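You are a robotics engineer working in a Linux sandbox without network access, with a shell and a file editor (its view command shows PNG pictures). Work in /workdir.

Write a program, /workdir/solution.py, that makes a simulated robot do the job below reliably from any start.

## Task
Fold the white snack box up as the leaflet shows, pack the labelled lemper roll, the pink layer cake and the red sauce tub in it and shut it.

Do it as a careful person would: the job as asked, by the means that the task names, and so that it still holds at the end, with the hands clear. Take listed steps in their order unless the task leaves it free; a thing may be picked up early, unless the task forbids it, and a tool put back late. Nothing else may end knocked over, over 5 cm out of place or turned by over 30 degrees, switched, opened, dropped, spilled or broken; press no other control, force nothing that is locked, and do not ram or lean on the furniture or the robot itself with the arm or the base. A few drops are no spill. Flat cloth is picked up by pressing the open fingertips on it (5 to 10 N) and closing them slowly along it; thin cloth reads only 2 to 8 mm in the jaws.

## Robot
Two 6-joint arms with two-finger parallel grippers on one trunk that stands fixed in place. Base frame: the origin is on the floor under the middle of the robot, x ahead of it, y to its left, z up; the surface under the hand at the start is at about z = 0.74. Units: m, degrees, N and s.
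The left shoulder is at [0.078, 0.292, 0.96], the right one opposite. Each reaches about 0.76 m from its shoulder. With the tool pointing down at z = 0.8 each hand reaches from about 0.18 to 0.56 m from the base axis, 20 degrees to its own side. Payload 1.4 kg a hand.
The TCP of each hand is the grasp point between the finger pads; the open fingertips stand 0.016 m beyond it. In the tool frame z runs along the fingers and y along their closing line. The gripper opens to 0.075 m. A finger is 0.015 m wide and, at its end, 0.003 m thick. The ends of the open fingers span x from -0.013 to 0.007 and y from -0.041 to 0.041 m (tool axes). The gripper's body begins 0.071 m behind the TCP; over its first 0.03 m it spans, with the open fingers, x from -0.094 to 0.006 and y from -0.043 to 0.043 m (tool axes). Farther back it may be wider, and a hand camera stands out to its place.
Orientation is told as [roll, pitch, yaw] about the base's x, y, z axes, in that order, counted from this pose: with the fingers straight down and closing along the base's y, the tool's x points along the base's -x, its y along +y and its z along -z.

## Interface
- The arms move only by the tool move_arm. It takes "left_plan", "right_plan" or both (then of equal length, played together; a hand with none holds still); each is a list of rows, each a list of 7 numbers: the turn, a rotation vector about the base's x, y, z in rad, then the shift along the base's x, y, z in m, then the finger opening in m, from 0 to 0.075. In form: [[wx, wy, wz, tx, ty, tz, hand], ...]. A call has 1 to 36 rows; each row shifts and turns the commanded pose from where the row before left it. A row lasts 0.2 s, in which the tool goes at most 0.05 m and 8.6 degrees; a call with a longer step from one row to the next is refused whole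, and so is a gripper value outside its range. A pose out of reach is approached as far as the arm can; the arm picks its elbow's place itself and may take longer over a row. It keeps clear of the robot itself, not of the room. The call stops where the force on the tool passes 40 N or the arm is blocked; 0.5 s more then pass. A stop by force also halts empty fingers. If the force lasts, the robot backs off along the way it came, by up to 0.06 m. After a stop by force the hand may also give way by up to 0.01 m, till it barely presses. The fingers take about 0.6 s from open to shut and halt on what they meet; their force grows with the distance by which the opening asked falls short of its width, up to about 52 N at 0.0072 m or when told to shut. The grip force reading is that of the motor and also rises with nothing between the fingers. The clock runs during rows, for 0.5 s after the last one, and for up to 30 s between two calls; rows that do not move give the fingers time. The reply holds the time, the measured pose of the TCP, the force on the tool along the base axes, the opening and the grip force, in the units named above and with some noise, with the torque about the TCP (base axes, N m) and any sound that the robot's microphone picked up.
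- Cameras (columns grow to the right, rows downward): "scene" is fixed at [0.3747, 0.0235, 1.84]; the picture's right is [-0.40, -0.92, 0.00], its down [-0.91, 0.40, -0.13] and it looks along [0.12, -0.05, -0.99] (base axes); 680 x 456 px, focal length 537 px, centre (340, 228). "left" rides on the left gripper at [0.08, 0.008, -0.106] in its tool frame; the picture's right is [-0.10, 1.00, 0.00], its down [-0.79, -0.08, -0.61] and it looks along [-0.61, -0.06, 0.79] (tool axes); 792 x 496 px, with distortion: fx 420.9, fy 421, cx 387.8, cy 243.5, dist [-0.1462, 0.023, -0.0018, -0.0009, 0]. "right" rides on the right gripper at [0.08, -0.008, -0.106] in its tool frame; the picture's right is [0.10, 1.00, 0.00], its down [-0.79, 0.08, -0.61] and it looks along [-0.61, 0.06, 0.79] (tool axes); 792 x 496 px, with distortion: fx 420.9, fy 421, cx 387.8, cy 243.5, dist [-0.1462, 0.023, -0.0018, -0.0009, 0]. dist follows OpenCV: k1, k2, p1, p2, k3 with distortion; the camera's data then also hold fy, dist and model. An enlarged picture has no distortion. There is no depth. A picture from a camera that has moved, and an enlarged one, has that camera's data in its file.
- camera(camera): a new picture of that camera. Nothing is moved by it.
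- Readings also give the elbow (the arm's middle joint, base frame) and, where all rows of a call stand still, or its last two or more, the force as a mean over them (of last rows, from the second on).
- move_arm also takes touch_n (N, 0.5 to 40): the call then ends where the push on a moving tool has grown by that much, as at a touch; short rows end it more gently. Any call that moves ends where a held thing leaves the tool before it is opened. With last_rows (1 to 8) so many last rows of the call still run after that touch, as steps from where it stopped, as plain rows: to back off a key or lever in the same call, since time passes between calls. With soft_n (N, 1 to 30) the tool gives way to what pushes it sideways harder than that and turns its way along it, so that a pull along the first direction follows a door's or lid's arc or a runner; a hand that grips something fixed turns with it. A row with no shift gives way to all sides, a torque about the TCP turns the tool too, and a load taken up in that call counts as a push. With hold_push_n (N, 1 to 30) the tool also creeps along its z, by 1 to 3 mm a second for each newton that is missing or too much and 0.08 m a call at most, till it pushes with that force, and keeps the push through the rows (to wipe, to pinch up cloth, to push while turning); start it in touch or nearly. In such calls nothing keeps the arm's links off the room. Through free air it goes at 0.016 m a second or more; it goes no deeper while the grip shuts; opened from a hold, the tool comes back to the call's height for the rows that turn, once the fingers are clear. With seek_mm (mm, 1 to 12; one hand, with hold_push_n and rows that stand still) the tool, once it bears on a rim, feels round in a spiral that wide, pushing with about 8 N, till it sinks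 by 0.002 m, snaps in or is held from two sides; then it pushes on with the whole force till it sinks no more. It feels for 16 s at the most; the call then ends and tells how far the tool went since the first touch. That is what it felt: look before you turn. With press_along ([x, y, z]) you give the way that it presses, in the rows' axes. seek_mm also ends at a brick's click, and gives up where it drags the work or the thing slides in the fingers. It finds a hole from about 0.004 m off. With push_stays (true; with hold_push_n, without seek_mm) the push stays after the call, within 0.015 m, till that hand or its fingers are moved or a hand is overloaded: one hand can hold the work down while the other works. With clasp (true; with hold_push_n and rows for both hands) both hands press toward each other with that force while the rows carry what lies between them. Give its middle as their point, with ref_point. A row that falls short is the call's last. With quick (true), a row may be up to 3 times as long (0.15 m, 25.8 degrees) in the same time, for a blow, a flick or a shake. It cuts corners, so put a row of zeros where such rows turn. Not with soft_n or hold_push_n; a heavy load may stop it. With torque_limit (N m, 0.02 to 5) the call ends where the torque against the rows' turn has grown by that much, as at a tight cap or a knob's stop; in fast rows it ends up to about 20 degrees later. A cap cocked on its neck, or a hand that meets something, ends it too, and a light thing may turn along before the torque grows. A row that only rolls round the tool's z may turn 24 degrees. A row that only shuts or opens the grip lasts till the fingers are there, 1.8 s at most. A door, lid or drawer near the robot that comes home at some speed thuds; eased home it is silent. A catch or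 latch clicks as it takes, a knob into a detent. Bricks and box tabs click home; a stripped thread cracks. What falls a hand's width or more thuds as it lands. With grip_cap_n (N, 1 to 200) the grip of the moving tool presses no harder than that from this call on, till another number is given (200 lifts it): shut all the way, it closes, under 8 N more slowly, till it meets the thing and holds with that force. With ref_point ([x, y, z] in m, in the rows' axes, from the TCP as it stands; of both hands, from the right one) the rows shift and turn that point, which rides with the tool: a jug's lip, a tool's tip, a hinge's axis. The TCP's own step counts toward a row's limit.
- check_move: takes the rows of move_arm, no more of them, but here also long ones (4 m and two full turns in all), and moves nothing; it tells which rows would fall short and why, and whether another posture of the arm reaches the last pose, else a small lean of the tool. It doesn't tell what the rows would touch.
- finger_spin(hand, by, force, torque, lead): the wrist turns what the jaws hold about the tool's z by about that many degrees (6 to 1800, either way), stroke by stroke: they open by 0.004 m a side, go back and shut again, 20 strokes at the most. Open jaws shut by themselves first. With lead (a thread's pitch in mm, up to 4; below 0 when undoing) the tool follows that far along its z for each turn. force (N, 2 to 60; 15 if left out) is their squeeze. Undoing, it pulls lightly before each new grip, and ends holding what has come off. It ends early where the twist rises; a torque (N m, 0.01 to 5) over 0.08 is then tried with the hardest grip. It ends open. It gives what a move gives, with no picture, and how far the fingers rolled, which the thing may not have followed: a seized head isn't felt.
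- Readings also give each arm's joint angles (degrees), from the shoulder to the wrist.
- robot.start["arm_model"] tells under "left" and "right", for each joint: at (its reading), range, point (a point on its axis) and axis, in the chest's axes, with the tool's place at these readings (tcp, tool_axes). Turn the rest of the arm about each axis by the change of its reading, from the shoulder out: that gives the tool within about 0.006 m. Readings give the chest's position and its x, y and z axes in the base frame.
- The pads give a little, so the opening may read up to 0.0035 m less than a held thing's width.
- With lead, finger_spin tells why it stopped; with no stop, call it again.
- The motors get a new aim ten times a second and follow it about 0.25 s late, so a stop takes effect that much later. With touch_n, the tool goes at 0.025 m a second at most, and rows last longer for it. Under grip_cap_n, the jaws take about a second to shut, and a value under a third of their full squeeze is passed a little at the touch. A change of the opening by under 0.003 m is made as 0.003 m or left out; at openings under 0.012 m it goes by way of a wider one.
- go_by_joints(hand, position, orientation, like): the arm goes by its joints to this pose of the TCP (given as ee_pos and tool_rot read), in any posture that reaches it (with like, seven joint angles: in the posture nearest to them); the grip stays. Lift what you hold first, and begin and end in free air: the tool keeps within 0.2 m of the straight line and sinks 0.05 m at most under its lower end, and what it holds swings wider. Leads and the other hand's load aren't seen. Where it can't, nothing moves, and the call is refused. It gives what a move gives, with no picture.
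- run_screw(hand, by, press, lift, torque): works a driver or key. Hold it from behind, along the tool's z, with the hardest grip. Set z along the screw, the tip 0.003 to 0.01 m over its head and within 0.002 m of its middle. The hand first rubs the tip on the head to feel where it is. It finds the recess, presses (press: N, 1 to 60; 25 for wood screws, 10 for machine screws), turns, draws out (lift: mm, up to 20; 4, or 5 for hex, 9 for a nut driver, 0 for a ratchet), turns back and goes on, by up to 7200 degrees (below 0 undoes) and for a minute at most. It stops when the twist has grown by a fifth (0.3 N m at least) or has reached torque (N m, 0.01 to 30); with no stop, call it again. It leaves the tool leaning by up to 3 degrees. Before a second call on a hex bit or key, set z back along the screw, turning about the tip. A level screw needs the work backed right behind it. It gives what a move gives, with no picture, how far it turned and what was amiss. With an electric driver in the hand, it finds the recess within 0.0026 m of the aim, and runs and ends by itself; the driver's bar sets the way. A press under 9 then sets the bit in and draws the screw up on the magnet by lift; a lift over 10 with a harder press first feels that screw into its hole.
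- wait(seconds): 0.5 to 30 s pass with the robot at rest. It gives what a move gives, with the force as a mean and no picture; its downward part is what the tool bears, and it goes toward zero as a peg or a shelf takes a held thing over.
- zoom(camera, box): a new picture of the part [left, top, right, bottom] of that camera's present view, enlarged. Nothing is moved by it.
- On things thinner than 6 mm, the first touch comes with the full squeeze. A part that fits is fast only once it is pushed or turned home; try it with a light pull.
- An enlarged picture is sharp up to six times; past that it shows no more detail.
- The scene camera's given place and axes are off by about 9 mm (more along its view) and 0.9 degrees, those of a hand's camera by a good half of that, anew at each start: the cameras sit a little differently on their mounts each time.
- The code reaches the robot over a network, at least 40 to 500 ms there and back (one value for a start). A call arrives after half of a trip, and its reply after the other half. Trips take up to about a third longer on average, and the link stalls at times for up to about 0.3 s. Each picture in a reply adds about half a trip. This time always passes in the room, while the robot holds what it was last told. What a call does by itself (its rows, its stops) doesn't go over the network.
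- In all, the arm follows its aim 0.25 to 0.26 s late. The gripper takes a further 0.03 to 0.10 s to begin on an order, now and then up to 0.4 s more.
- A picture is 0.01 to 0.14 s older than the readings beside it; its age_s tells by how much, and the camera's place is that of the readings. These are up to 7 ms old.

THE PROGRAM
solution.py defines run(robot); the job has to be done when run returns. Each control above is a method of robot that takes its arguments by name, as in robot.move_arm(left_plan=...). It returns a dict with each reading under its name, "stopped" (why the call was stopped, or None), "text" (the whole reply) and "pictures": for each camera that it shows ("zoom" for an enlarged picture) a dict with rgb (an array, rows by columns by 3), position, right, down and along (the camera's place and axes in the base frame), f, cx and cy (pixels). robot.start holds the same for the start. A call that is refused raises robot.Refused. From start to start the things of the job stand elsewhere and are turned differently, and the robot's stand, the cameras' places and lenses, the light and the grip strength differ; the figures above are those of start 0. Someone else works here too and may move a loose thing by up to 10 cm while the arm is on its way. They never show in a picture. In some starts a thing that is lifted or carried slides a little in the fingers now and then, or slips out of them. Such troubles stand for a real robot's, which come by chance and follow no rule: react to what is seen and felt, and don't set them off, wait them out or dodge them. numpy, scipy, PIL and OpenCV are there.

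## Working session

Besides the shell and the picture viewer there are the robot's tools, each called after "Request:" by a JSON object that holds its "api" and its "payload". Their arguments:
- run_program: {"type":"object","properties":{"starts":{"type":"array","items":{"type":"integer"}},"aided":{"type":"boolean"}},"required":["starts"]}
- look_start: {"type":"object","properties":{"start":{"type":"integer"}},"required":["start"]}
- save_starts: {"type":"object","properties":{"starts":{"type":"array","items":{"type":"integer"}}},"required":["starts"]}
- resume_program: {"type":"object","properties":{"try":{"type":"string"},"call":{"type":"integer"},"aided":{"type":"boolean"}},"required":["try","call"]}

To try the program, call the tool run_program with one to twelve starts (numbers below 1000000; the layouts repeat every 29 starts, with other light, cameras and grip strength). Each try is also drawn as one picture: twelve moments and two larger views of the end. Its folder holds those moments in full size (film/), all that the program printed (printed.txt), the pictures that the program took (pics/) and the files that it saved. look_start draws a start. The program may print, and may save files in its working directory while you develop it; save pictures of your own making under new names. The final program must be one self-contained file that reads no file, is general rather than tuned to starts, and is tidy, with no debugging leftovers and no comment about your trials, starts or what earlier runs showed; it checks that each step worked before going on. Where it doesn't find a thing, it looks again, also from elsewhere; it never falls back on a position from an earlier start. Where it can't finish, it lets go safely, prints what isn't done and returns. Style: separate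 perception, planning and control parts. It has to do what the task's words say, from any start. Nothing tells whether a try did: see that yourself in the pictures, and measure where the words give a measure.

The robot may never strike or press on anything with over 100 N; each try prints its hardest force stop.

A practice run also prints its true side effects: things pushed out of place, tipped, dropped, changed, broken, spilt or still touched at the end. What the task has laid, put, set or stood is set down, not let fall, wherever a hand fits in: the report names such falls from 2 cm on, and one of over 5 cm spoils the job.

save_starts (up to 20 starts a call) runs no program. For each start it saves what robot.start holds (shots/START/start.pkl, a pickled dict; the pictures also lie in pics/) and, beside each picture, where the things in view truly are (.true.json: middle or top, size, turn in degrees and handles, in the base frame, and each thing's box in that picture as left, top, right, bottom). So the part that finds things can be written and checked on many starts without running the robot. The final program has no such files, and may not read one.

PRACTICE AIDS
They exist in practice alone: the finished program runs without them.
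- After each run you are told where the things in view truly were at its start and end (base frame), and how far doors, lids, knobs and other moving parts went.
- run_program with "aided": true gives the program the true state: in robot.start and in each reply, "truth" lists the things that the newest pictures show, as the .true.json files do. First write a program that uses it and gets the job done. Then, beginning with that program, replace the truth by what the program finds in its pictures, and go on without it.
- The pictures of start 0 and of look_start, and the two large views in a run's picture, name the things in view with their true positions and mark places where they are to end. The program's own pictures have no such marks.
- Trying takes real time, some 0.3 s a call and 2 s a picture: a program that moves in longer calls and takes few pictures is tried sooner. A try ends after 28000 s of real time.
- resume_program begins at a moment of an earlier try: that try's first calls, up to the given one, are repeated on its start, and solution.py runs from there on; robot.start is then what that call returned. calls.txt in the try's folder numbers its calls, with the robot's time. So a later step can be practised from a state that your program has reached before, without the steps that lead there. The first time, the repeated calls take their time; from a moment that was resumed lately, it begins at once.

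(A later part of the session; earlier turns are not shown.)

```bash
cd /workdir && cat src/d_*.py
```

```text
# ----------------------------------------------------------------------------
# Planning: poses, reach and clearance
# ----------------------------------------------------------------------------
class Setback(Exception):
    """A step that didn't go as planned; it may be tried again."""


OPEN = 0.075
HAND_AT = {-1: 'left', 1: 'right'}
TIP = vec(-1.5, 0, 16) * MM
PLATE = vec(12, 0, -66) * MM


class Aim:
    """A pose for a hand: the tool point `offset` lies at `point` and pushes with `force` and `moment`."""

    def __init__(self, point, axes, opening, offset=TIP, force=0 * Z, moment=0 * Z):
        self.point, self.axes, self.opening = point, axes, opening
        self.offset, self.force, self.moment = offset, force, moment

    def but(self, **changes):
        return Aim(**{**vars(self), **changes})

    def shifted(self, shift):
        return self.but(point=self.point + shift)

    def turned(self, centre, axis, degrees):
        R = turn(axis, degrees)
        return self.but(point=centre + R @ (self.point - centre), axes=R @ self.axes)

    def relaxed(self):
        return self.but(force=0 * Z, moment=0 * Z)

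    def withdrawn(self, distance):
        return self.relaxed().shifted(-distance * self.axes[:, 2])

    def towards(self, other, share):
        mixed = {k: v + share * (vars(other)[k] - v) for k, v in vars(self).items()}
        return Aim(**{**mixed, 'axes': exp_rot(share * log_rot(other.axes @ self.axes.T)) @ self.axes})

    def joints(self, hand):
        return inverse(hand, self.point - self.axes @ self.offset, self.axes)

    def torques(self, hand, q):
        return jacobian(hand, q).T @ np.r_[self.force, self.moment + np.cross(self.axes @ self.offset, self.force)]

    def command(self, hand, q):
        """The joint angles to ask for, so that the soft joints stand at q and give the force."""
        if not (self.force.any() or self.moment.any()):
            return q
        return q + self.torques(hand, q) * (1 / JOINT_STIFFNESS + JOINT_GIVE)


def aim_of(hand, q, opening):
    p, R = forward(hand, q)
    return Aim(p + R @ TIP, R, opening)


def pad(opening, side):
    """The end of one finger's pad in the tool frame; side is the sign of that finger's y."""
    return TIP + Y * side * opening / 2


def pointing(heading, lean):
    """The direction that is `lean` degrees from straight down toward a level heading."""
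    return unit(heading) * sind(lean) - Z * cosd(lean)


def reach_margin(hand, aims):
    """The least joint margin over some aims and over the commands that their forces take."""
    margins = []
    for aim in aims:
        q = aim.joints(hand)
        margins += [joint_margin(q)] + ([] if q is None else [joint_margin(aim.command(hand, q))])
    return min(margins)


def drawn_in(hand, aim):
    """An aim and its stand-ins ever nearer to the shoulder, for a pose at the end of the arm's reach."""
    return (aim.shifted(-back * outward(hand, aim.point)) for back in np.arange(0, 0.025, 0.003))


def trunk_margin(hand, q, opening):
    """How far the hand and wrist stay ahead of the space that the robot keeps for its own trunk."""
    corners = np.vstack(robot_pieces(hand, q, opening)[:-2])
    return np.min(corners[corners[:, 2] < 1.03, 0], initial=1.0) - 0.18


def feasible(hand, aims, obstacles=None, clearance=0.003):
    if reach_margin(hand, aims) < 5:
        return False
    poses = [(aim, aim.joints(hand)) for aim in aims]
    return (all(trunk_margin(hand, aim.command(hand, q), aim.opening) > 0.015 for aim, q in poses) and
            (obstacles is None or all(room(hand, q, aim.opening, obstacles, clearance) >= clearance for aim, q in poses)))


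def gap(pieces, points, beyond=0.06):
    """How near convex pieces come to points; anything farther than `beyond` counts as that far."""
    least = beyond
    for corners in pieces:
        near = points[((points > corners.min(0) - least) & (points < corners.max(0) + least)).all(1)]
        if len(near):
            planes = ConvexHull(corners).equations
            least = min(least, (near @ planes[:, :3].T + planes[:, 3]).max(1).min())
    return least


def rest_aim(hand):
    return Aim(vec(0.27, 0.40 * SIDE[hand], 0.93), TOOL_DOWN, OPEN)


def lookout_aim(hand):
    return Aim(vec(0.34, 0.15 * SIDE[hand], 0.95), tool_frame(pointing(X, 10), x=turn(Z, 20 * SIDE[hand]) @ -X), OPEN)


def room(hand, q, opening, obstacles, beyond=0.06):
    """How far an arm stays from the table and from some points."""
    pieces = robot_pieces(hand, q, opening)
    return min(gap(pieces, obstacles, beyond), np.vstack(pieces)[:, 2].min() - TABLE)


def outward(hand, point):
    return unit(level(point - SHOULDER[hand]))


def plan_travel(hand, start, goal, obstacles, wanted=0.02):
    """The aims of a way through free air: the first one that keeps clear, else the clearest."""
    def raised(aim, height):
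        options = [aim.shifted(height * Z - back * outward(hand, aim.point))
                   for back in (0, 0.04, 0.08, 0.12)]
        return [a for a in options if reach_margin(hand, [a]) > 3][:1]

    def clearance(way):
        joints = [aim.joints(hand) for aim in [start] + way]
        opening = max(start.opening, goal.opening)
        ends = [room(hand, q, opening, obstacles) for q in (joints[0], joints[-1])]
        least = wanted
        for a, b in zip(joints, joints[1:]):
            for share in np.linspace(0, 1, 2 + int(abs(b - a).max() / 0.12))[1:]:
                q = a + (b - a) * share
                allowed = [end + 0.03 * abs(q - e).max() - 0.003 for end, e in zip(ends, (joints[0], joints[-1]))]
                least = min(least, room(hand, q, opening, obstacles) + wanted - min(wanted, *allowed))
        return least

    start, goal = (next((a for a in drawn_in(hand, aim.relaxed()) if reach_margin(hand, [a]) > 0), None) for aim in (start, goal))
    if start is None or goal is None:
        raise Setback('a pose is out of reach of the %s hand' % hand)
    ways = [[]] + [raised(start, a) * (a > 0) + middle + raised(goal, b) * (b > 0)
                   for middle in ([], [rest_aim(hand)])
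                   for a, b in ((0, 0.06), (0.06, 0), (0.06, 0.06), (0, 0.14), (0.14, 0), (0.14, 0.14), (0.24, 0.24))]
    best = (-np.inf, [])
    for way in ways:
        best = max(best, (clearance(way + [goal]), way + [goal]), key=lambda pair: pair[0])
        if best[0] >= wanted:
            break
    return best[1]


def plan_survey(hand, carton):
    """Poses from which a hand's camera sees the flat blank, as unlike each other as may be."""
    s = SIDE[hand]
    middle = vec(np.clip(carton.centre[0], 0.40, 0.46), s * np.clip(s * carton.centre[1], -0.08, 0.2), TABLE)
    aims = [Aim(middle + vec(dx, dy * s, z), tool_frame(pointing(heading, lean), x=turn(Z, roll * s) @ -X), OPEN)
            for dx, dy, z, heading, lean, roll in ((-0.07, 0.04, 0.12, X, 0, 0), (-0.02, 0.10, 0.09, -s * Y, 20, -60),
                                                   (-0.02, 0.02, 0.07, X, 25, 20), (-0.04, -0.02, 0.08, -s * Y, 15, -10),
                                                   (0.0, 0.12, 0.10, -s * Y, 5, -100))]
    return [aim for aim in aims if feasible(hand, [aim])]


# ----------------------------------------------------------------------------
# Planning: strokes that fold the card
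# ----------------------------------------------------------------------------
WORK_PLACE = Carton((0.43, 0.0), 270)


class Bench:
    """The places at which the box is worked on. On side 1 the flat blank has its lid to the robot's right;
    side -1 is the mirror image. `setback` brings the unfolded box nearer to the robot."""

    def __init__(self, side, setback):
        self.side = side
        self.flat = self.place(0.45 - setback, 0.0, 180)
        self.tipped = self.place(0.47 - min(setback, 0.025), 0.15, 148).lying_on('back')
        self.level = self.place(0.44 - min(setback, 0.055), 0.03, 160)
        self.turned = self.place(0.44 - min(setback, 0.02), 0.05, 243)

    def place(self, x, y, yaw):
        return Carton((x, y * self.side), 90 + self.side * (yaw - 90))


def back_wall_hold(carton, side):
    """The open fingertips keep the back wall flat on the table."""
    heading = turn(Z, 7 * side) @ -carton.axes[:, 1]
    return Aim(carton.at(30 * side, 88, 3), tool_frame(pointing(heading, 20), x=heading), OPEN, force=-20 * Z)


def plan_raising(carton, side, squeeze):
    """The end of one pad bears on the front wall's cut edge and raises the base by friction. An edge that is
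    off the table already is taken farther up the pad."""
    push, opening, start = carton.axes[:, 1], 0.03, max(carton.bends['back'], 0)
    axes = tool_frame(pointing(push, 15), x=side * carton.axes[:, 0])
    offset = front_pad(carton, axes, opening) - min(2 * start, 4) * MM * Z
    aims = []
    for t in np.linspace(start, 62, 9):
        tipped = carton.lying_on('back').bent({'back': t})
        lift = np.interp(t, (start, start + 14, 45, 60), (0, 2.2, 2.15, 1.9))
        force = vec(0, np.interp(t, (30, 60), (squeeze, squeeze - 2)), lift)
        aims.append(Aim(tipped.on('front', 35 * side, -126, 0), axes, opening, offset, tipped.frames()['base'][0] @ force))
    return aims


def front_grip(carton, side, y=-74, opening=0.0, tilt=0.0):
    """The hand that raised the base has the front wall, beside the notch."""
    return pinch(carton, 'front', -40 * side, y, 25 * side, side, opening, tilt)


def plan_leading(side, start, end, count, press, pivot=61.5):
    """The hand on the front wall leads the box from one state to another and presses its line y = pivot on the table."""
    aims = []
    for share in np.linspace(0, 1, count + 1)[1:]:
        carton = start.towards(end, share)
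        aim = front_grip(carton, side)
        aims.append(aim.but(force=-press * Z, moment=np.cross(carton.at(0, pivot) - aim.point, -press * Z)))
    return aims


def plan_overfolding(carton, bench):
    """The base is slid aside and laid far over toward the lid, for a wall springs back by almost half."""
    start, end = bench.tipped.bent({'back': 60}), bench.tipped.bent({'back': 148})
    return plan_leading(bench.side, carton.bent({'back': 45}), start, 3, 1) + plan_leading(bench.side, start, end, 6, 5)


def plan_front_wall(bench):
    """The base comes down on the table again, and the front wall is bent past upright."""
    side, level = bench.side, bench.level.lying_on('back').bent({'back': 45})
    halfway = bench.tipped.towards(level, 0.45).bent({'back': 85})
    return (plan_leading(side, bench.tipped.bent({'back': 148}), halfway, 3, 0.5) + plan_leading(side, halfway, level, 2, 0)
            + plan_leading(side, bench.level, bench.level.bent({'front': 45}), 1, 4, 40)
            + plan_leading(side, bench.level.bent({'front': 45}), bench.level.bent({'front': 118}), 4, 3, 40))


def plan_turning(bench):
    upright = {'front': 90}
    return (plan_leading(bench.side, bench.level.bent({'front': 118}), bench.level.bent(upright), 2, 2, 0)
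            + plan_leading(bench.side, bench.level.bent(upright), bench.turned.bent(upright), 6, 0.5, -61.5))


def plan_counter(hold, aims, grip_of_table=0.15):
    """The holding hand's aims: it takes that part of the other hand's level force which the table doesn't."""
    out = []
    for aim in aims:
        size = np.linalg.norm(level(aim.force)) + 1e-9
        out.append(hold.but(force=hold.force - level(aim.force) * max(1 + grip_of_table * hold.force[2] / size, 0)))
    return out


def pinch(carton, name, x, y, slant, camera, opening=0.0, tilt=0.0):
    """Fingertips on a panel's point (x, y), pointing at its crease, slanted in its plane and tilted out of it."""
    R, panel = carton.frames()[name][0], PANELS[name]
    side = X if panel.away[1] else Y
    along = R @ turn(panel.axis, tilt) @ (-panel.away * cosd(slant) - side * sind(slant))
    return Aim(carton.on(name, x, y), tool_frame(along, x=camera * (R @ side)), opening)


def leaning(carton, side, inward, forward, roll=0.0):
    """Tool axes for a hand that comes from one side and from the front; unrolled, its camera is at the front."""
    along = carton.axes @ vec(-side * np.tan(np.radians(inward)), np.tan(np.radians(forward)), -1)
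    return tool_frame(along, x=carton.axes @ vec(side * sind(roll), -cosd(roll), 0))


FINGER_RIBS = np.vstack([np.linspace(FINGER[0][i], FINGER[0][j], 38) for i, j in ((0, 4), (2, 5), (1, 6), (3, 7))]) * MM


def touch(carton, name, x, y, axes, force, opening=0.0, offset=TIP):
    """The finger that `offset` is on, or both, lie against a panel's outer face, the tip over its point (x, y), and push."""
    R, t = carton.frames()[name]
    aim = Aim(carton.on(name, x, y, 0), axes, opening, offset, force * R[:, 2])
    ribs = np.vstack([(FINGER_RIBS + Y * opening / 2) * vec(1, s, 1) for s in (1, -1) if s * offset[1] >= 0])
    ribs = ((ribs - offset) @ axes.T + aim.point - t) @ R / MM
    hull = PANELS[name].hull.astype(np.float32)
    depth = max([0] + [z for u, v, z in ribs if cv2.pointPolygonTest(hull, (float(u), float(v)), False) >= 0])
    return aim.shifted(-depth * MM * R[:, 2])


def front_pad(carton, axes, opening):
    return pad(opening, -np.sign(axes[:, 1] @ carton.axes[:, 1]))


def with_run_out(aims, before, after, back):
    """A stroke with a way in, a second's rest at its end and a way out."""
    end = aims[-1].relaxed()
    return [aims[0].relaxed().shifted(before)] + aims + aims[-1:] * 5 + [end, end.shifted(after), end.shifted(after).withdrawn(back)]


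def plan_front_ear(carton, side):
    """An ear springs back by almost half, so it is pushed round till it lies on its wall."""
    ear, back = ('front ear', side), carton.axes[:, 1]
    aims = [touch(carton.bent({ear: t}), ear, side * 127, -89.5, leaning(carton, side, 30, 15), 3.3)
            for t in (0, 30, 60, 90, 120, 150, 174)]
    return with_run_out(aims, -0.012 * back, 0.01 * back, 0.08)


def plan_back_ear(carton, side):
    """The back wall is not held: it follows the finger forward and then backward."""
    ear, back = ('back ear', side), carton.axes[:, 1]
    stations = ((0, carton.bends['back'], 46, 28), (20, 85, 46, 30), (55, 88, 44, 34), (90, 85, 40, 40),
                (120, 78, 37, 40), (145, 70, 34, 41), (170, 62, 32, 42))
    aims = [touch(carton.bent({ear: t, 'back': wall}), ear, side * 133, 83.5, leaning(carton, side, inward, forward, -21), 2.8)
            for t, wall, inward, forward in stations]
    return with_run_out(aims, 0.008 * back, -0.01 * back, 0.08)


def plan_righting(carton, side):
    """A push from behind on the lid's wing sets the back wall upright."""
    aims = [touch(carton.bent({'back': t}), ('wing', side), side * 122, 178, leaning(carton, side, 55, 22, -20), force)
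            for t, force in ((43, 0), (56, 0.4), (70, 0.7), (82, 1.0), (92, 1.5))]
    out = side * carton.axes[:, 0]
    return [aims[0].shifted(0.05 * out)] + aims + [aims[3].relaxed()] + [aims[2].relaxed().shifted(d * out) for d in (0.02, 0.05)]


def plan_side_wall(carton, side):
< truncated lines 324-420 >
...ead in ((0, 0.068, 0.5), (0.25, 0.068, 1), (0.5, 0.066, 1), (0.75, 0.06, 0.5), (1, 0.052, 0)):
        angle, push = rest + share * (114 - rest), 0.3 + 5.5 * share
        bent = carton.bent({'flap': angle, 'lid': carton.bends['lid'] + push * (46 + 119.5 * cosd(angle)) / 22 + 3 * share})
        corner = front_pad(carton, axes, opening) + 6.5 * MM * X
        aims.append(Aim(bent.on('flap', side * 25, 291, 0), axes, opening, corner,
                        push * bent.normal('flap') - ahead * lead * carton.axes[:, 1]))
    return [aims[0].relaxed().shifted(-0.02 * carton.normal('flap'))] + aims


def lid_fork(carton, side, angle):
    """The fingertips are astride the flap's crease, and press so steeply that the table's friction holds the box."""
    bent = carton.bent({'lid': angle, 'flap': np.interp(angle, (20, 62), (127, 117))})
    axes = leaning(carton, side, np.interp(angle, (5, 60), (52, 32)), np.interp(angle, (5, 60), (0, 22)), 90)
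    across = -np.sign(axes[:, 1] @ carton.axes[:, 1]) * axes[:, 1] * FORK / 2
    faces = np.array([bent.normal('lid'), bent.normal('flap'), carton.axes[:, 0]])
    touched = [bent.on('lid', 0, 246, 0) + across, bent.on('flap', 0, 246, 0) - across, carton.at(side * 25, 0)]
    middle = np.linalg.solve(faces, (faces * touched).sum(1))
    push = carton.axes @ pointing(-Y, np.interp(angle, (0, 12, 65), (0, 10, 4)))
    lever = np.cross(middle - bent.on('lid', 0, 126.5), push) @ carton.axes[:, 0]
    force = np.interp(angle - carton.bends['lid'], (0, 12), (4.0, 0.28 / max(lever, 0.05)))
    return Aim(middle, axes, FORK, vec(5, 0, 16) * MM, force * push)


def plan_shutting(carton, side, start):
    """The front finger lets the flap go and passes over the front wall; the rear one presses the lid home."""
    aims = []
    for t, forward, opening, press in ((start + 3, 6, 0.05, 3.0), (max(start + 6, 82), 2, 0.064, 3.5), (91, 2, 0.064, 8)):
        axes = leaning(carton, side, 32, forward, 90)
        rear = (front_pad(carton, axes, opening) + 6.5 * MM * X) * vec(1, -1, 1)
        aims.append(Aim(carton.bent({'lid': t}).on('lid', side * 25, 210, 0), axes, opening, rear, -press * Z))
    return aims


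def side_lookout(carton, side):
    """From here the hand's camera sees the lid from its end, against the table."""
    return Aim(carton.at(side * 170, 0, 130), leaning(carton, side, 15, 0, 90), OPEN)


# ----------------------------------------------------------------------------
# Planning: sliding the flat blank
# ----------------------------------------------------------------------------
FOLLOWS = 0.75  # the share of the fingertips' way that the blank goes along with
SLIDE_SPOTS = [(sx * x, y) for sx in (1, -1) for x, y in ((20, -95), (60, -102), (60, -35), (60, 35), (60, 95), (62, 152), (62, 218), (10, 230),
                                                          (45, 275), (130, -35), (130, 35), (205, -30), (205, 30), (114, 195))]


def blank_insets():
    """How far each point of the flat blank lies inside its outline; the base's middle is at (320, 320)."""
    mask = np.zeros((640, 640), np.uint8)
    for panel in PANELS.values():
        cv2.fillConvexPoly(mask, (panel.hull[:, ::-1] + 320).round().astype(np.int32), 1)
    return cv2.distanceTransform(cv2.morphologyEx(mask, cv2.MORPH_CLOSE, round_kernel(2)), cv2.DIST_L2, 5)


BLANK_INSETS = blank_insets()


def stays_on_blank(point, start, led):
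    """Whether a fingertip is still on the blank, which lags behind the place that it is led to."""
    places = [start.towards(led, share).local(point)[:2] for share in (FOLLOWS - 0.15, 1)]
    return all(BLANK_INSETS[tuple(np.clip(place + 320, 0, 639).astype(int))] > 10 for place in places)


def plan_slide_way(carton, goal, tabletop):
    """The places through which the blank goes to its goal, clear of what stands behind it."""
    count = int(max(abs(wrap(goal.yaw - carton.yaw)) / 8, np.linalg.norm(goal.centre - carton.centre) / 0.03)) + 1
    way = [carton.towards(goal, k / count) for k in range(1, count + 1)]
    return [carton] + [Carton(c.centre - tabletop.overrun(c) * X, c.yaw) for c in way]


def pressing_aims(hand, way, spot):
    """Shut fingertips press on a spot of the blank and pull it along against the table's friction."""
    points, aims = [carton.at(*spot, 3) for carton in way], []
    for before, point in zip(points[:1] + points, points):
        out = outward(hand, point)
        lean = np.interp((point - SHOULDER[hand]) @ out, (0.25, 0.42, 0.62), (-12, 0, 35))
        pull = (point - before) / max(np.linalg.norm(point - before), 0.005)
        aims.append(Aim(point, tool_frame(pointing(out, lean), x=-out), 0.0, force=2.3 * pull - 6 * Z))
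    return aims


def slide_stroke(hand, way, spot, tabletop):
    """The pressing aims, for as far along the way as the hand can keep to the spot."""
    aims = pressing_aims(hand, way, spot)
    good = [tabletop.inset(a.point) > 0.02 and stays_on_blank(a.point, way[0], led) and feasible(hand, [a, a.withdrawn(0.03)])
            for a, led in zip(aims, way)]
    return aims[:(good + [False]).index(False)]


def plan_slide(way, tabletop):
    """Both hands' aims for the longest stroke along the way; they must be far apart to turn the blank."""
    options = {hand: [slide_stroke(hand, way, spot, tabletop) for spot in SLIDE_SPOTS] for hand in HANDS}
    pairs = []
    for left in options['left']:
        for right in options['right']:
            spans = [a.point - b.point for a, b in zip(left, right)]
            count = ([np.linalg.norm(span) > 0.2 and span[1] > 0.14 for span in spans] + [False]).index(False)
            if count > 1:
                pairs.append((count, min(min(span[1] for span in spans[:count]), 0.3), left[:count], right[:count]))
    for _, _, left, right in sorted(pairs, key=lambda pair: pair[:2], reverse=True):
        if all(gap(robot_pieces('left', a.joints('left'), 0), piece_points(robot_pieces('right', b.joints('right'), 0))) > 0.04
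               for a, b in zip(left, right)):
            return {'left': left, 'right': right}
    return None


def plan_drag(way, tabletop):
    """One hand's aims for drawing the blank along a way without a turn, from as near to its middle as may be."""
    for spot in sorted(SLIDE_SPOTS, key=lambda spot: np.hypot(spot[0], spot[1] - 60)):
        hand, aims = max(((hand, slide_stroke(hand, way, spot, tabletop)) for hand in HANDS), key=lambda pair: len(pair[1]))
        if len(aims) > min(2, len(way) - 1):
            return {hand: aims[:6]}
    raise Setback('no hand can get at the blank')


def swept_points(carton, bench, tabletop):
    """Where the box and the hands will come near the table while it is brought to the bench and folded."""
    walls = {'front': 90, 'back': 60}
    legs = ((bench.flat.lying_on('back').bent({'back': 45}), bench.tipped.bent({'back': 60})),
            (bench.tipped.bent({'back': 60}), bench.tipped.bent({'back': 138})),
            (bench.level.bent(walls), bench.turned.bent(walls)), (bench.turned.bent(walls), WORK_PLACE.bent(walls)))
    states = plan_slide_way(carton, bench.flat, tabletop) + [a.towards(b, t) for a, b in legs for t in np.linspace(0, 1, 7)]
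    points = [carton_points(state) for state in states]
    for side, hand in HAND_AT.items():
        under = plan_side_wall(WORK_PLACE.bent(walls), side)[0]
        for aim in plan_back_ear(WORK_PLACE.bent(walls), side)[:3] + [under, under.shifted(-0.035 * side * Y)]:
            points.append(piece_points(robot_pieces(hand, aim.joints(hand), aim.opening)[:8]))
    points = np.vstack(points)
    return points[points[:, 2] < TABLE + 0.042]


# ----------------------------------------------------------------------------
# Planning: moving the snacks
# ----------------------------------------------------------------------------
GRASP = vec(-2, 0, 8) * MM
HOVER = 0.065
# Ways into the box that leave room for the hand: x, y, the hand's heading from the box's y, its lean and its tilt.
SLOTS = {'lemper roll': ((-50, 3, 4, 27, 6), (-48, 4, 10, 28, 0)),
         'layer cake': ((-1, 4, 8, 30, 0), (-1, 8, 8, 35, 0)),
         'sauce tub': ((49, 6, -19, 31, -3), (48, 4, 100, 7, -13))}


class Grip:
    """How a hand has a snack: its heading from the snack's length, its lean that way, its tilt across it,
    and how far it stays short of the snack's middle."""

    def __init__(self, hand, heading, lean, tilt=0.0, short=0.0):
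        self.hand, self.heading, self.lean, self.tilt, self.short = hand, heading, lean, tilt, short

    def width(self, snack):
        return snack.size[int(not snack.round and abs(sind(self.heading)) > 0.75)]

    def aim(self, snack, spare):
        """The aim on a snack, with the fingers `spare` wider than it."""
        ahead = turn(Z, snack.yaw + self.heading) @ Y
        axes = turn(ahead, self.tilt) @ tool_frame(pointing(ahead, self.lean), x=-ahead)
        height = 0.0165 + 0.03 * abs(sind(self.tilt))
        return Aim(snack.foot + height * Z - self.short * ahead, axes, float(np.clip(self.width(snack) + spare, 0, OPEN)), GRASP)

    def approach(self, snack):
        aim = self.aim(snack, 0.036)
        return [aim.withdrawn(d) for d in (HOVER, HOVER / 2, 0)]

    def carry(self, stations):
        """Aims through places of the snack; the wrist turns the way that its range allows."""
        def roll(snack):
            return wrap(snack.yaw + self.heading + 90 - bearing(snack.foot - SHOULDER[self.hand]))

        aims = []
        for a, b in zip(stations, stations[1:]):
            count = 1 + int(max(np.linalg.norm(b.foot - a.foot) / 0.045, abs(roll(b) - roll(a)) / 25))
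            for share in np.linspace(0, 1, count + 1)[1:]:
                foot = a.foot + share * (b.foot - a.foot)
                yaw = roll(a) + share * (roll(b) - roll(a)) + bearing(foot - SHOULDER[self.hand]) - 90 - self.heading
                aims.append((a.at(foot, yaw), self.aim(a.at(foot, yaw), -OPEN)))
        return aims

    def can_carry(self, stations, obstacles):
        carried = self.carry(stations)
        return (feasible(self.hand, [aim for _, aim in carried], obstacles, 0.001) and
                all(gap([snack.placed(snack.body)], obstacles, 0.004) >= 0.004 for snack, _ in carried[:-1]))


def lifted(snack, height):
    return snack.at(vec(*snack.foot[:2], TABLE + height), snack.yaw)


def hands_for(snack):
    return sorted(HANDS, key=lambda hand: np.linalg.norm(snack.foot - SHOULDER[hand]))


def packing_grips(snack, obstacles):
    """The grips on a snack that will also fit into the box, each with its slot."""
    for hand in hands_for(snack):
        for slot in SLOTS[snack.name]:
            handy = bearing(outward(hand, snack.foot)) - 90 - snack.yaw
            for heading in ([handy + d for d in (0, 30, -30, 60, -60, 90, -90)] if snack.round else (0, 180)):
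                grip = Grip(hand, heading, *slot[3:])
                if feasible(hand, grip.approach(snack), obstacles):
                    yield grip, slot[:3]


def plan_packing(snack, carton, obstacles, skip=0):
    """A grip and the snack's stations: low to the box, up, over its wall and down into the snack's slot."""
    for grip, (x, y, heading) in islice(packing_grips(snack, obstacles), skip, None):
        yaw = carton.yaw + heading - grip.heading
        over, within, slot = (snack.at(carton.at(x, y - back, z), yaw) for back, z in ((20, 0), (8, 40), (0, 3)))
        asides = (snack.at(carton.at(-165 * SIDE[grip.hand], -25), yaw), snack)
        for high, aside, low in product((0.1, 0.082), asides, (0.015, 0.048)):
            stations = [snack, lifted(snack, low), lifted(aside, low), lifted(aside, high), lifted(over, high), within, slot]
            if grip.can_carry(stations, obstacles):
                return grip, stations
    return None


def any_grips(snack, obstacles):
    """All grips that reach a snack, the squarest first."""
    headings = ([(h, 0) for h in range(0, 360, 30)] if snack.round else
                [(h + d, abs(d) / 15 + 3 * (h % 180 > 0)) for h in (0, 90, 180, 270) for d in (0, 15, -15, 30, -30)])
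    postures = [(lean, tilt, 0) for lean in (-30, -15, 0, 15, 28, 38, 46) for tilt in (0, 12, -12)] + [(49, 0, s) for s in (0, 0.5, 0.85)]
    grips = [(cost + abs(tilt) / 15 + abs(lean - 15) / 25 + 5 * share + rank,
              Grip(hand, heading, lean, tilt, share * snack.size[int(abs(sind(heading)) < 0.75)] / 2))
             for rank, hand in enumerate(hands_for(snack)) for heading, cost in headings for lean, tilt, share in postures]
    return (grip for _, grip in sorted(grips, key=lambda pair: pair[0]) if feasible(grip.hand, grip.approach(snack), obstacles))


def crowding(feet, swept, others):
    """How far places fall short of leaving room for the work and for fingers between the snacks."""
    short = np.maximum(0.05 - cKDTree(swept[:, :2]).query(feet[..., :2])[0], 0)
    return short + sum(np.maximum(0.095 - np.linalg.norm(feet - other.foot, axis=-1), 0) for other in others)


def lowest_way(grip, snack, parked, obstacles):
    """Stations from one place to another: just off the bare table, but well above anything that lies on it."""
    for height, clearance in ((0.012, 0.02), (0.03, 0.02), (0.045, 0.004)):
        stations = [snack, lifted(snack, height), lifted(parked, height), parked]
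        passage = np.vstack([station.placed(station.body) for station in stations[1:3]])
        if gap([passage], obstacles) >= clearance and grip.can_carry(stations, obstacles):
            return stations
    return None


def plan_parking(snack, others, swept, tabletop, obstacles, skip=0):
    """A grip and the stations that bring a snack to a free place, turned so that it can be packed from there."""
    feet = MAP_POINTS[::4, ::4].reshape(-1, 3)
    known = tabletop.bare[tabletop.cells(feet)] | (np.linalg.norm(feet - snack.foot, axis=1) < 0.06)
    feet = feet[known & (tabletop.inset(feet) > 0.04) & (cKDTree(obstacles).query(feet)[0] > 0.045)]
    grips = list(islice(any_grips(snack, obstacles), 12 + 2 * skip))
    for grip in grips[2 * skip:] + grips[:2 * skip]:
        out = np.linalg.norm(level(feet - SHOULDER[grip.hand]), axis=1)
        cost = (20 * crowding(feet, swept, others) + 0.3 * np.linalg.norm(feet - snack.foot, axis=1) + 2 * np.maximum(abs(out - 0.42) - 0.12, 0)
                + 3 * np.maximum(0.07 - tabletop.inset(feet), 0) + 99 * (out > 0.61))
        for foot in feet[np.argsort(cost)[:40]]:
            for twist in (0, 30, -30, 60, -60):
                yaw = bearing(foot - SHOULDER[grip.hand]) + twist * SIDE[grip.hand] - 90
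                for parked in (snack.at(foot, yaw + flip) for flip in ([-grip.heading] if snack.round else (0, 180))):
                    if feasible(grip.hand, grip.approach(parked), obstacles) and next(packing_grips(parked, obstacles), None):
                        stations = lowest_way(grip, snack, parked, obstacles)
                        if stations:
                            return grip, stations
    return None
```

```bash
cd /workdir && cat src/e_*.py src/f_*.py
```

```text
# ----------------------------------------------------------------------------
# Control
# ----------------------------------------------------------------------------
class Stopped(Setback):
    """The robot ended a move early."""


class Arms:
    """Moves the soft arms: a force is made by commanding a pose beyond the one that the hand is to have."""

    def __init__(self, robot, estimate):
        self.robot, self.estimate, self.reading = robot, estimate, robot.start
        self.command, self.aim, self.clicks = {}, {}, 0
        self.adrift = set(HANDS)
        for hand in HANDS:
            self.anchor(hand, self.reading[hand + '_opening'])

    def joints(self, hand):
        return inverse(hand, np.array(self.reading[hand + '_ee_pos']), from_rpy(self.reading[hand + '_tool_rot']))

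    def opening(self, hand):
        return self.reading[hand + '_opening']

    def anchor(self, hand, opening):
        """Takes the pose of a hand that touches nothing as its command."""
        q = self.joints(hand)
        self.command[hand] = q
        self.aim[hand] = aim_of(hand, q + self.estimate.joint_error(hand, q), opening)

    def spring_torques(self, hand):
        return JOINT_STIFFNESS * (self.command[hand] - self.joints(hand))

    def actual(self, hand):
        """The present aim with the place, axes and force that the hand truly has."""
        q, aim, torques = self.joints(hand), self.aim[hand], self.spring_torques(hand)
        p, R, joints, axes = arm_links(hand, q + self.estimate.joint_error(hand, q) - JOINT_GIVE * torques)
        point = p + R @ aim.offset
        trust = vec(1, 1, 1, 4, 4, 4)
        force = np.linalg.lstsq(np.cross(axes, point - joints) * trust[:, None], torques * trust, rcond=None)[0]
        return aim.but(point=point, axes=R, force=force)

    def lag(self, hand):
        """Where the hand truly is, as seen from its aim."""
        return self.actual(hand).point - self.aim[hand].point

    def command_for(self, hand, aim):
        """The joint angles to ask for; an aim just beyond the arm's range is approached as far as may be."""
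        close = []
        for near in drawn_in(hand, aim):
            q = near.joints(hand)
            if q is not None:
                q = near.command(hand, q) - self.estimate.joint_error(hand, q)
            if joint_margin(q) > 0:
                return q
            close += [q] if joint_margin(q) > -6 else []
        if not close:
            raise Setback('a pose is out of reach of the %s hand' % hand)
        return np.clip(close[0], JOINT_RANGE[:, 0] + 0.005, JOINT_RANGE[:, 1] - 0.005)

    def follow(self, paths, pace=0.012, **options):
        """Leads hands through their lists of aims in step, by at most `pace` metres of command a row."""
        count = max(len(path) for path in paths.values())
        stations = {hand: [self.aim[hand]] + path + path[-1:] * (count - len(path)) for hand, path in paths.items()}
        steps = {hand: [] for hand in paths}
        for i in range(count):
            ends = {hand: (steps[hand][-1][1] if steps[hand] else self.command[hand],
                           self.command_for(hand, stations[hand][i + 1])) for hand in paths}
            rows = max(self.rows_between(hand, *ends[hand], pace) for hand in paths)
            for hand in paths:
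                a, b = stations[hand][i:i + 2]
                slack = ends[hand][0] - self.command_for(hand, a)
                for share in np.linspace(0, 1, rows + 1)[1:]:
                    aim = a.towards(b, share)
                    steps[hand].append((aim, self.command_for(hand, aim) + slack * (1 - share)))
        self.play(steps, **options)

    def swing(self, paths, pace=0.04):
        """Takes hands through their lists of aims in free air, straight by the joints."""
        count = max(len(path) for path in paths.values())
        steps = {hand: [(self.aim[hand], self.command[hand])] for hand in paths}
        for i in range(count):
            aims = {hand: path[min(i, len(path) - 1)] for hand, path in paths.items()}
            ends = {hand: (steps[hand][-1][1], self.command_for(hand, aims[hand])) for hand in paths}
            rows = max(self.rows_between(hand, *ends[hand], pace) for hand in paths)
            for hand, (a, b) in ends.items():
                steps[hand] += [(aims[hand], a + (b - a) * share) for share in np.linspace(0, 1, rows + 1)[1:]]
        self.play({hand: way[1:] for hand, way in steps.items()})

    @staticmethod
    def rows_between(hand, a, b, pace):
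        poses = [forward(hand, a + (b - a) * share) for share in np.linspace(0, 1, 7)]
        shift = max(np.linalg.norm(v[0] - u[0]) for u, v in zip(poses, poses[1:]))
        twist = max(np.linalg.norm(log_rot(v[1] @ u[1].T)) for u, v in zip(poses, poses[1:]))
        return int(np.ceil(6 * max(shift / pace, np.degrees(twist) / min(7.0, 500 * pace), 0.01)))

    def play(self, steps, holding=False, **options):
        """Sends lists of (aim, commanded joints) to the robot, a row each. Unless `holding`, card may leave the fingers.
        Any stop makes the measured poses the commands of both hands."""
        done, lapses = 0, 0
        while done < max(map(len, steps.values())):
            ways = {hand: way[done:done + 36] for hand, way in steps.items()}
            self.ask(self.robot.move_arm, **{hand + '_plan': self.rows(hand, way) for hand, way in ways.items()}, **options)
            for hand, way in ways.items():
                self.aim[hand], self.command[hand] = way[-1]
            self.clicks += self.reading['text'].count('click')
            stop = self.reading['stopped']
            if stop:
                idle = {hand: [(self.aim[hand], self.command[hand])] * max(map(len, steps.values())) for hand in HANDS}
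                self.command, self.adrift = {hand: self.joints(hand) for hand in HANDS}, set(HANDS)
                if holding or 'left the tool' not in stop or lapses > 5:
                    raise Stopped(stop)
                row = done + int(re.search(r'row (\d+)', stop).group(1)) - 1
                steps, done, lapses = self.rejoined({**idle, **steps}, row), 0, lapses + 1
            elif 'out of reach' in self.reading['text']:
                self.adrift.update(steps)
                raise Setback('a pose was out of reach')
            else:
                done += 36

    def rows(self, hand, way):
        poses = [forward(hand, q) for q in [self.command[hand]] + [q for _, q in way]]
        return [[float(v) for v in (*log_rot(b[1] @ a[1].T), *(b[0] - a[0]), aim.opening)]
                for a, b, (aim, _) in zip(poses, poses[1:], way)]

    def ask(self, control, **arguments):
        try:
            self.reading = control(**arguments)
        except self.robot.Refused as refusal:
            raise Setback('the robot refused a move (%s)' % refusal)

    def wait(self, seconds):
        self.ask(self.robot.wait, seconds=seconds)

    def escape(self, hand, opening):
        """Opens the fingers and lifts the hand straight up, wherever it is."""
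        rows = [[0, 0, 0, 0, 0, rise, opening] for rise in [0] * 3 + [0.02] * 6]
        self.ask(self.robot.move_arm, **{hand + '_plan': rows})
        self.anchor(hand, opening)
        self.adrift.add(hand)

    def rejoined(self, steps, row):
        """The steps from a row on, after rows that lead there from the present commands."""
        count = max(self.rows_between(hand, self.command[hand], way[row][1], 0.02) for hand, way in steps.items())
        return {hand: [(way[row][0], self.command[hand] + (way[row][1] - self.command[hand]) * k / count)
                       for k in range(1, count)] + way[row:] for hand, way in steps.items()}

    def realign(self, hand):
        """A stop leaves the robot's command known only roughly; a move to an absolute pose in free air mends that."""
        if hand in self.adrift:
            position, axes = forward(hand, self.command[hand])
            self.ask(self.robot.go_by_joints, hand=hand, position=position.tolist(), orientation=to_rpy(axes).tolist(),
                     like=self.reading[hand + '_joint angles'])
            self.adrift.discard(hand)


# ----------------------------------------------------------------------------
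# Looking
# ----------------------------------------------------------------------------
NEAR_SEARCH = WIDE_SEARCH[1:]
FINE_SEARCH = ((8, (4, 3, 2)), WIDE_SEARCH[-1])


class Eyes:
    """Takes pictures and feeds them to the estimate."""

    def __init__(self, robot, arms):
        self.robot, self.arms, self.estimate = robot, arms, arms.estimate
        self.scene = self.wrap(robot.start['pictures']['scene'], 'scene')
        self.white, self.tabletop = {}, Tabletop()

    def wrap(self, picture, camera):
        view = View(picture, camera, {h: self.arms.joints(h) for h in HANDS}, {h: self.arms.opening(h) for h in HANDS})
        self.estimate.aim_view(view)
        return view

    def view(self, camera):
        return self.wrap(self.robot.camera(camera=camera)['pictures'][camera], camera)

    def close_up(self, points):
        """An enlarged picture from the scene camera that takes in the points."""
        self.estimate.aim_view(self.scene)
        pixels, size = self.scene.project(points)[0], self.scene.size
        half = size * np.clip(((np.ptp(pixels, axis=0) + 24) / size).max(), 0.17, 1.0) / 2
        middle = np.clip((pixels.min(0) + pixels.max(0)) / 2, half, size - half)
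        box = [int(v) for v in (*(middle - half), *(middle + half))]
        return self.wrap(self.robot.zoom(camera='scene', box=box)['pictures']['zoom'], 'scene')

    def box_view(self):
        return self.close_up(carton_points(self.estimate.carton()))

    def refine(self, view, search=NEAR_SEARCH, least=0.55):
        hidden = self.estimate.robot_cover(view)
        fit = self.estimate.fit_carton(view, hidden, self.estimate.x, search)
        if fit is None or fit.score < least:
            return None
        self.estimate.accept(fit)
        if view.camera not in self.white and fit.weight.sum() > 40:
            self.white[view.camera] = card_colour(view, hidden, self.estimate.carton())
        return fit

    def search_box(self, view, twists, least=0.55):
        """Looks for the box all over a view, turned by any of the twists."""
        found, score = find_carton(view, self.estimate.robot_cover(view), self.estimate.carton(), twists)
        if score < 0.25:
            return None
        known = self.estimate.x.copy(), self.estimate.cov.copy()
        self.estimate.expect_place(found.centre, found.yaw, 0.02, 4)
        fit = self.refine(view, FINE_SEARCH if view.camera == 'scene' else WIDE_SEARCH, least)
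        if fit is None:
            self.estimate.x, self.estimate.cov = known
        return fit

    def measure_bend(self, view, crease, low, high):
        """Finds a crease's angle within a range; None where the view doesn't show it."""
        angles = np.arange(low, high + 0.1, 1.0)
        evidence = self.estimate.scan_bend(view, self.estimate.robot_cover(view), crease, angles)
        if evidence.max() < 2:
            return None
        self.estimate.expect_bend(crease, angles[evidence.argmax()], 3)
        self.refine(view, least=0.45)
        return self.estimate.carton().bends[crease]

    def measure_by_outline(self, view, crease, low, high):
        """Finds a crease's angle within a range from the carton's outline against the table."""
        angles = np.arange(high, low - 0.1, -2.0)
        return angles[self.estimate.scan_outline(view, self.tints(view), self.estimate.robot_cover(view), crease, angles).argmax()]

    def shows_card(self, corners):
        """Whether mostly card is seen within a patch of the table that should be bare."""
        view = self.close_up(corners)
        patch = view.cover([corners]) & ~self.estimate.robot_cover(view)
        return self.tints(view)['pale'][patch].sum() > 0.6 * patch.sum() + 50

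    def tints(self, view):
        return tint_masks(view, self.white.get(view.camera, self.white['scene']))

    def map_table(self, views):
        for view in views:
            hidden = self.estimate.robot_cover(view)
            self.tabletop.add(view, self.tints(view), hidden)
        self.tabletop.conclude(self.estimate.carton())

    def spot(self, view, snack, in_place=False):
        """A snack as a view shows it, and how well it fits."""
        hidden = self.estimate.robot_cover(view)
        card = view.cover(self.estimate.carton().pieces(), 2)
        return find_snack(view, self.tints(view), hidden, card, snack, self.tabletop, in_place)
```

```bash
cd /workdir && sed -n 1,330p src/g_job.py
```

```text
# ----------------------------------------------------------------------------
# The job
# ----------------------------------------------------------------------------
SQ = (9.5, 10.5, 11.5, 11.5)


class Job:
    def __init__(self, robot):
        self.estimate = Estimate()
        self.arms = Arms(robot, self.estimate)
        self.eyes = Eyes(robot, self.arms)
        self.tabletop, self.bench = self.eyes.tabletop, None
        self.loose, self.packed, self.missed, self.holding = {}, {}, [], set()

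    @property
    def carton(self):
        return self.estimate.carton()

    def note(self, text):
        pass

    def persist(self, step, *args, tries=5):
        """Does a step; after a setback clears the hands and does it again."""
        for left in reversed(range(tries)):
            try:
                return step(*args)
            except Setback as setback:
                self.note('setback: %s' % setback)
                self.clear_hands(keep_hold=left == tries - 1)
                if not left:
                    raise
                print('Trying again, for %s.' % setback)

    # Moving the hands

    def obstacles(self, but=None):
        snacks = [snack.points() for name, snack in self.loose.items() if name != but]
        return np.vstack([carton_points(self.carton, ('base',)), self.tabletop.obstacles()] + snacks)

    def travel(self, hand, goal):
        arms, other = self.arms, OTHER[hand]
        obstacles = np.vstack([self.obstacles(), piece_points(robot_pieces(other, arms.joints(other), arms.opening(other)))])
        arms.swing({hand: plan_travel(hand, arms.aim[hand], goal, obstacles)})
        arms.realign(hand)

    def retire(self, *hands, to=rest_aim):
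        for hand in hands:
            if np.linalg.norm(self.arms.aim[hand].point - to(hand).point) > 0.005:
                self.travel(hand, to(hand))

    def let_up(self, *hands, back=0.03):
        aims = {hand: self.arms.aim[hand] for hand in hands}
        self.arms.follow({hand: [aim.relaxed(), aim.withdrawn(back)] for hand, aim in aims.items()}, pace=0.02)

    def press(self, hand, aims):
        """Pushes as hard as the aims ask, or as the robot's force limit allows."""
        try:
            self.arms.follow({hand: aims})
        except Stopped:
            self.arms.follow({hand: [aims[-1].relaxed()], OTHER[hand]: [self.arms.aim[OTHER[hand]]]})

    def take(self, hand, grip, opening, back, rise=0.0):
        """Comes in along the fingers and shuts them on card."""
        self.travel(hand, grip.but(opening=opening).withdrawn(back).shifted(rise * Z))
        if not self.holding:
            self.confirm_box()
        self.arms.follow({hand: [grip.relaxed().but(opening=opening)]}, pace=0.02)
        self.shut_on_card(hand, [grip.relaxed(), grip], 35)

    def shut_on_card(self, hand, aims, force=25):
        self.arms.follow({hand: aims}, grip_cap_n=force)
        self.check_card(hand)

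    def check_card(self, hand):
        if self.arms.opening(hand) < 0.0012:
            raise Setback('the %s hand does not have the card' % hand)

    def let_go(self, hand, opening=0.02, back=0.06, rise=0.015):
        aim = self.arms.aim[hand].relaxed()
        opened = aim.but(opening=opening)
        self.holding.discard(hand)
        self.arms.follow({hand: [aim] + [opened] * 3 + [opened.withdrawn(back).shifted(rise * Z)]}, pace=0.02)

    def clear_hands(self, keep_hold):
        """The hands stop pushing, open, draw back from where they truly are and go to rest."""
        kept = {hand for hand in self.holding if keep_hold and self.arms.opening(hand) > 0.0012}
        if self.holding and not kept and max(self.carton.bends['inner', side] for side in HAND_AT) < 45:
            self.estimate.expect_bend('front', 61, 5)
        for hand in sorted(set(HANDS) - kept, key=lambda hand: (hand in self.holding, hand)):
            now = self.arms.actual(hand).relaxed()
            if np.linalg.norm(now.point - rest_aim(hand).point) > 0.03:
                now = now.but(opening=min(self.arms.opening(hand) + 0.014, OPEN))
                way = [now] * 4 + [aim for aim in (now.withdrawn(0.04), now.withdrawn(0.09)) if reach_margin(hand, [aim]) > 2]
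                try:
                    self.arms.follow({hand: way}, pace=0.02)
                    self.retire(hand)
                except Setback:
                    self.arms.escape(hand, now.opening)
                    self.retire(hand)
        self.holding = kept

    # Finding things

    def views_from_elsewhere(self, *scene_views):
        """Ever more views of the table, for as long as they are asked for; hands that hold the box stay."""
        free = [hand for hand in HANDS if hand not in self.holding]
        for place in (rest_aim, lookout_aim):
            self.retire(*free, to=place)
            yield from (look() for look in scene_views)
            yield from (self.eyes.view(hand) for hand in free)

    def find_box(self, twists=range(-36, 37, 6), least=0.55):
        for view in self.views_from_elsewhere(lambda: self.eyes.view('scene')):
            if self.eyes.search_box(view, twists, least):
                self.eyes.refine(self.eyes.box_view(), least=least)
                return view
        raise Setback('the box is not to be seen')

    def look_at_box(self, shift=0.006, twist=2, least=0.4):
        self.estimate.doubt_place(shift, twist)
        if self.carton.bends['back'] > 45:
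            self.estimate.doubt_bends(['lid', 'flap', ('wing', 1), ('wing', -1)], 1)
        if not self.eyes.refine(self.eyes.box_view(), least=least):
            self.find_box(least=least)
        self.note('looked')

    def confirm_box(self):
        """Makes sure that the box, which no hand holds, has stayed in its place."""
        planned = self.carton
        self.estimate.doubt_place(0.003, 1)
        if not (self.eyes.refine(self.eyes.box_view(), least=0.42) and self.carton.near(planned, 0.007, 3)):
            raise Setback('the box is not where it was')

    def check_bend(self, view, crease, least, most):
        """Measures a crease; one that the view doesn't show is taken to be as expected."""
        angle = self.eyes.measure_bend(view, crease, 0, most)
        self.note('measured %s %s' % (crease, angle))
        if angle is not None and angle < least:
            raise Setback('a panel has sprung back to %.0f degrees' % angle)

    def find_snacks(self, snacks):
        """Looks round each snack's last place, then all over the table."""
        def area(x, y, half):
            return lambda: self.eyes.close_up(vec(x, y, TABLE) + cuboid((-half, half), (-half, half), (0,)))

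        areas = [area(*self.loose[snack.name].foot[:2], 0.13) for snack in snacks if snack.name in self.loose]
        best = {snack.name: (None, 0.3) for snack in snacks}
        for view in self.views_from_elsewhere(*areas, *(area(0.46, y, 0.25) for y in (0.22, -0.38, -0.05))):
            for snack in snacks:
                best[snack.name] = max(best[snack.name], self.eyes.spot(view, snack.at(TABLE * Z, 0)), key=lambda pair: pair[1])
            if min(score for _, score in best.values()) > 0.5:
                break
        for name, (snack, _) in best.items():
            if snack is None:
                raise Setback('the %s is not to be seen' % name)
            self.loose[name] = snack
        self.note('snacks %s' % [float(round(score, 2)) for _, score in best.values()])

    def calibrate(self, count):
        """Each hand's camera looks at the flat blank, which shows where the hand truly is."""
        views = []
        for hand in HANDS:
            for aim in plan_survey(hand, self.carton)[:count]:
                self.travel(hand, aim)
                view = self.eyes.view(hand)
                if self.estimate.mount_spread(hand) > 0.002:
                    self.estimate.learn_mount(view)
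                views += [view] if self.eyes.refine(view, WIDE_SEARCH) else []
            self.retire(hand)
        return views

    def survey(self):
        first = [self.eyes.wrap(self.eyes.robot.start['pictures'][hand], hand) for hand in HANDS]
        for view in first:
            self.estimate.learn_mount(view)
        self.arms.swing({hand: [rest_aim(hand)] for hand in HANDS})
        views = [self.eyes.scene, self.find_box(range(0, 360, 6))] + self.calibrate(3)
        self.eyes.map_table(views + [self.eyes.view(hand) for hand in HANDS])
        side = 1 if cosd(self.carton.yaw) < 0 else -1
        self.bench = Bench(side, self.tabletop.overrun(Bench(side, 0).flat))
        self.find_snacks(SNACKS)

    # Moving the snacks

    def pick(self, snack, grip):
        """Comes down on a snack in steps, looking again before each, and gives it as it was gripped."""
        hand, arms = grip.hand, self.arms
        self.travel(hand, grip.approach(snack)[0])
        for step, tolerance in ((1, 0.03), (2, 0.015)):
            seen, score = self.eyes.spot(self.eyes.view(hand), snack, in_place=True)
            twist = 0 if seen is None or snack.round else wrap(seen.yaw - snack.yaw, 180)
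            self.note('seen %.2f' % score)
            if score < 0.3 or np.linalg.norm(seen.foot - snack.foot) > tolerance or abs(twist) > 25:
                raise Setback('the %s is not where it was' % snack.name)
            snack = self.loose[snack.name] = snack.at(seen.foot, snack.yaw + twist)
            arms.follow({hand: [grip.approach(snack)[step]]})
        arms.follow({hand: [grip.aim(snack, -OPEN)] * 12}, grip_cap_n=snack.squeeze)
        self.note('gripped')
        self.check_grip(snack, grip)
        return snack

    def has(self, snack, grip):
        return abs(self.arms.opening(grip.hand) - grip.width(snack)) < 0.012

    def check_grip(self, snack, grip):
        if not self.has(snack, grip):
            raise Setback('the %s is not in the fingers' % snack.name)

    def carry(self, grip, stations):
        """Under a lower cap the fingers keep their grip, but don't squeeze anew as soft food gives."""
        aims = [aim for _, aim in grip.carry(stations)]
        self.arms.follow({grip.hand: aims}, pace=0.015, holding=True, grip_cap_n=stations[0].squeeze / 2)
        self.check_grip(stations[0], grip)

    def set_down(self, grip):
        hand = grip.hand
        self.arms.follow({hand: [self.arms.aim[hand].but(force=-1.5 * Z)]}, holding=True)
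        self.note('set down')
        self.let_go(hand, self.arms.opening(hand) + 0.009, HOVER, 0)

    def put_back(self, grip, stations):
        """After a setback a snack that is still in the fingers goes back the way it came."""
        self.arms.wait(2)
        if self.has(stations[0], grip):
            way, now = grip.carry(stations), self.arms.actual(grip.hand).relaxed()
            reached = int(np.argmin([np.linalg.norm(aim.point - now.point) for _, aim in way]))
            self.arms.aim[grip.hand] = now.but(opening=way[0][1].opening)
            self.carry(grip, [snack for snack, _ in way[reached::-1]] + stations[:1])
            self.set_down(grip)

    def move(self, grip, stations, halts=()):
        """Picks a snack and takes it through its stations; at those numbered in `halts` the box's place is confirmed."""
        self.missed.append(stations[0].foot)
        stations = [self.pick(stations[0], grip)] + stations[1:]
        self.missed.pop()
        try:
            for first, last in zip((0,) + halts, halts + (len(stations),)):
                self.carry(grip, stations[first:last + 1])
                if last in halts:
                    self.confirm_box()
        except Setback:
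            self.note('trouble')
            self.put_back(grip, stations)
            raise
        self.set_down(grip)
        self.loose[stations[0].name] = stations[-1]

    def misses(self, snack):
        """How many picks have failed at the place where a snack stands; each rules out the grip that was tried."""
        return sum(np.linalg.norm(foot - snack.foot) < 0.02 for foot in self.missed)

    def park(self, name):
        """Moves a snack that is in the way, or that could not be packed as it stands."""
        self.find_box()
        self.find_snacks([self.loose[name]])
        snack, obstacles = self.loose[name], self.obstacles(but=name)
        swept = swept_points(self.carton, self.bench, self.tabletop)
        if crowding(snack.foot, swept, []) > 0.008 or not any(packing_grips(snack, obstacles)):
            self.move_aside(snack, swept)

    def move_aside(self, snack, swept):
        others = [other for other in self.loose.values() if other is not snack]
        plan = plan_parking(snack, others, swept, self.tabletop, self.obstacles(but=snack.name), self.misses(snack))
        if plan is None:
            raise Setback('the %s cannot be moved aside' % snack.name)
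        self.move(*plan)
        parked = self.loose[snack.name]
        self.find_snacks([parked])
        if np.linalg.norm(self.loose[snack.name].foot - parked.foot) > 0.04:
            raise Setback('the %s is not where it was put' % snack.name)

    def make_room(self):
        for snack in SNACKS:
            self.persist(self.park, snack.name)

    def lies_in_box(self, name):
        self.find_snacks([self.loose[name]])
        return (abs(self.carton.local(self.loose[name].foot))[:2] < (85, 55)).all()

    def way_into_box(self, name):
        """The plan for packing a snack; one that allows none as it stands is first put where it does."""
        for _ in range(3):
            snack = self.loose[name]
            plan = plan_packing(snack, self.carton, self.obstacles(but=name), self.misses(snack))
            if plan:
                return plan
            self.move_aside(snack, carton_points(self.carton))
        raise Setback('there is no way to get the %s into the box' % name)

    def pack(self, name):
        self.look_at_box()
        if not self.carton.near(WORK_PLACE, 0.03, 9):
            self.fetch_box()
        if not self.lies_in_box(name):
            self.move(*self.way_into_box(name), halts=(3, 4))
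            self.retire(*HANDS)
            self.look_at_box()
            if not self.lies_in_box(name):
                raise Setback('the %s is not in the box' % name)
        self.packed[name] = self.loose.pop(name)

    # Bringing the blank to the bench

    def bring_blank(self):
        for _ in range(8):
            self.find_box()
            self.note('blank')
            carton, goal = self.carton, self.bench.flat
            if carton.near(goal, 0.014, 4):
                return
            way = plan_slide_way(carton, carton.towards(goal, 1 / FOLLOWS), self.tabletop)
            strokes = plan_slide(way, self.tabletop)
            if strokes is None:
                way = plan_slide_way(carton, Carton(way[-1].centre, carton.yaw), self.tabletop)
                strokes = plan_drag(way, self.tabletop)
            for hand, aims in strokes.items():
                self.travel(hand, aims[0].withdrawn(0.03))
            self.confirm_box()
            self.arms.follow({hand: [aims[0].relaxed()] + aims for hand, aims in strokes.items()}, pace=0.015)
            self.note('slid')
            self.let_up(*strokes)
            end = carton.towards(way[max(map(len, strokes.values())) - 1], FOLLOWS)
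            self.estimate.expect_place(end.centre, end.yaw, 0.02, 6)
        raise Setback('the blank does not follow the fingers')

    def lay_out(self):
        """Leaves the flat blank at its place on the bench, with room round it."""
        self.make_room()
```

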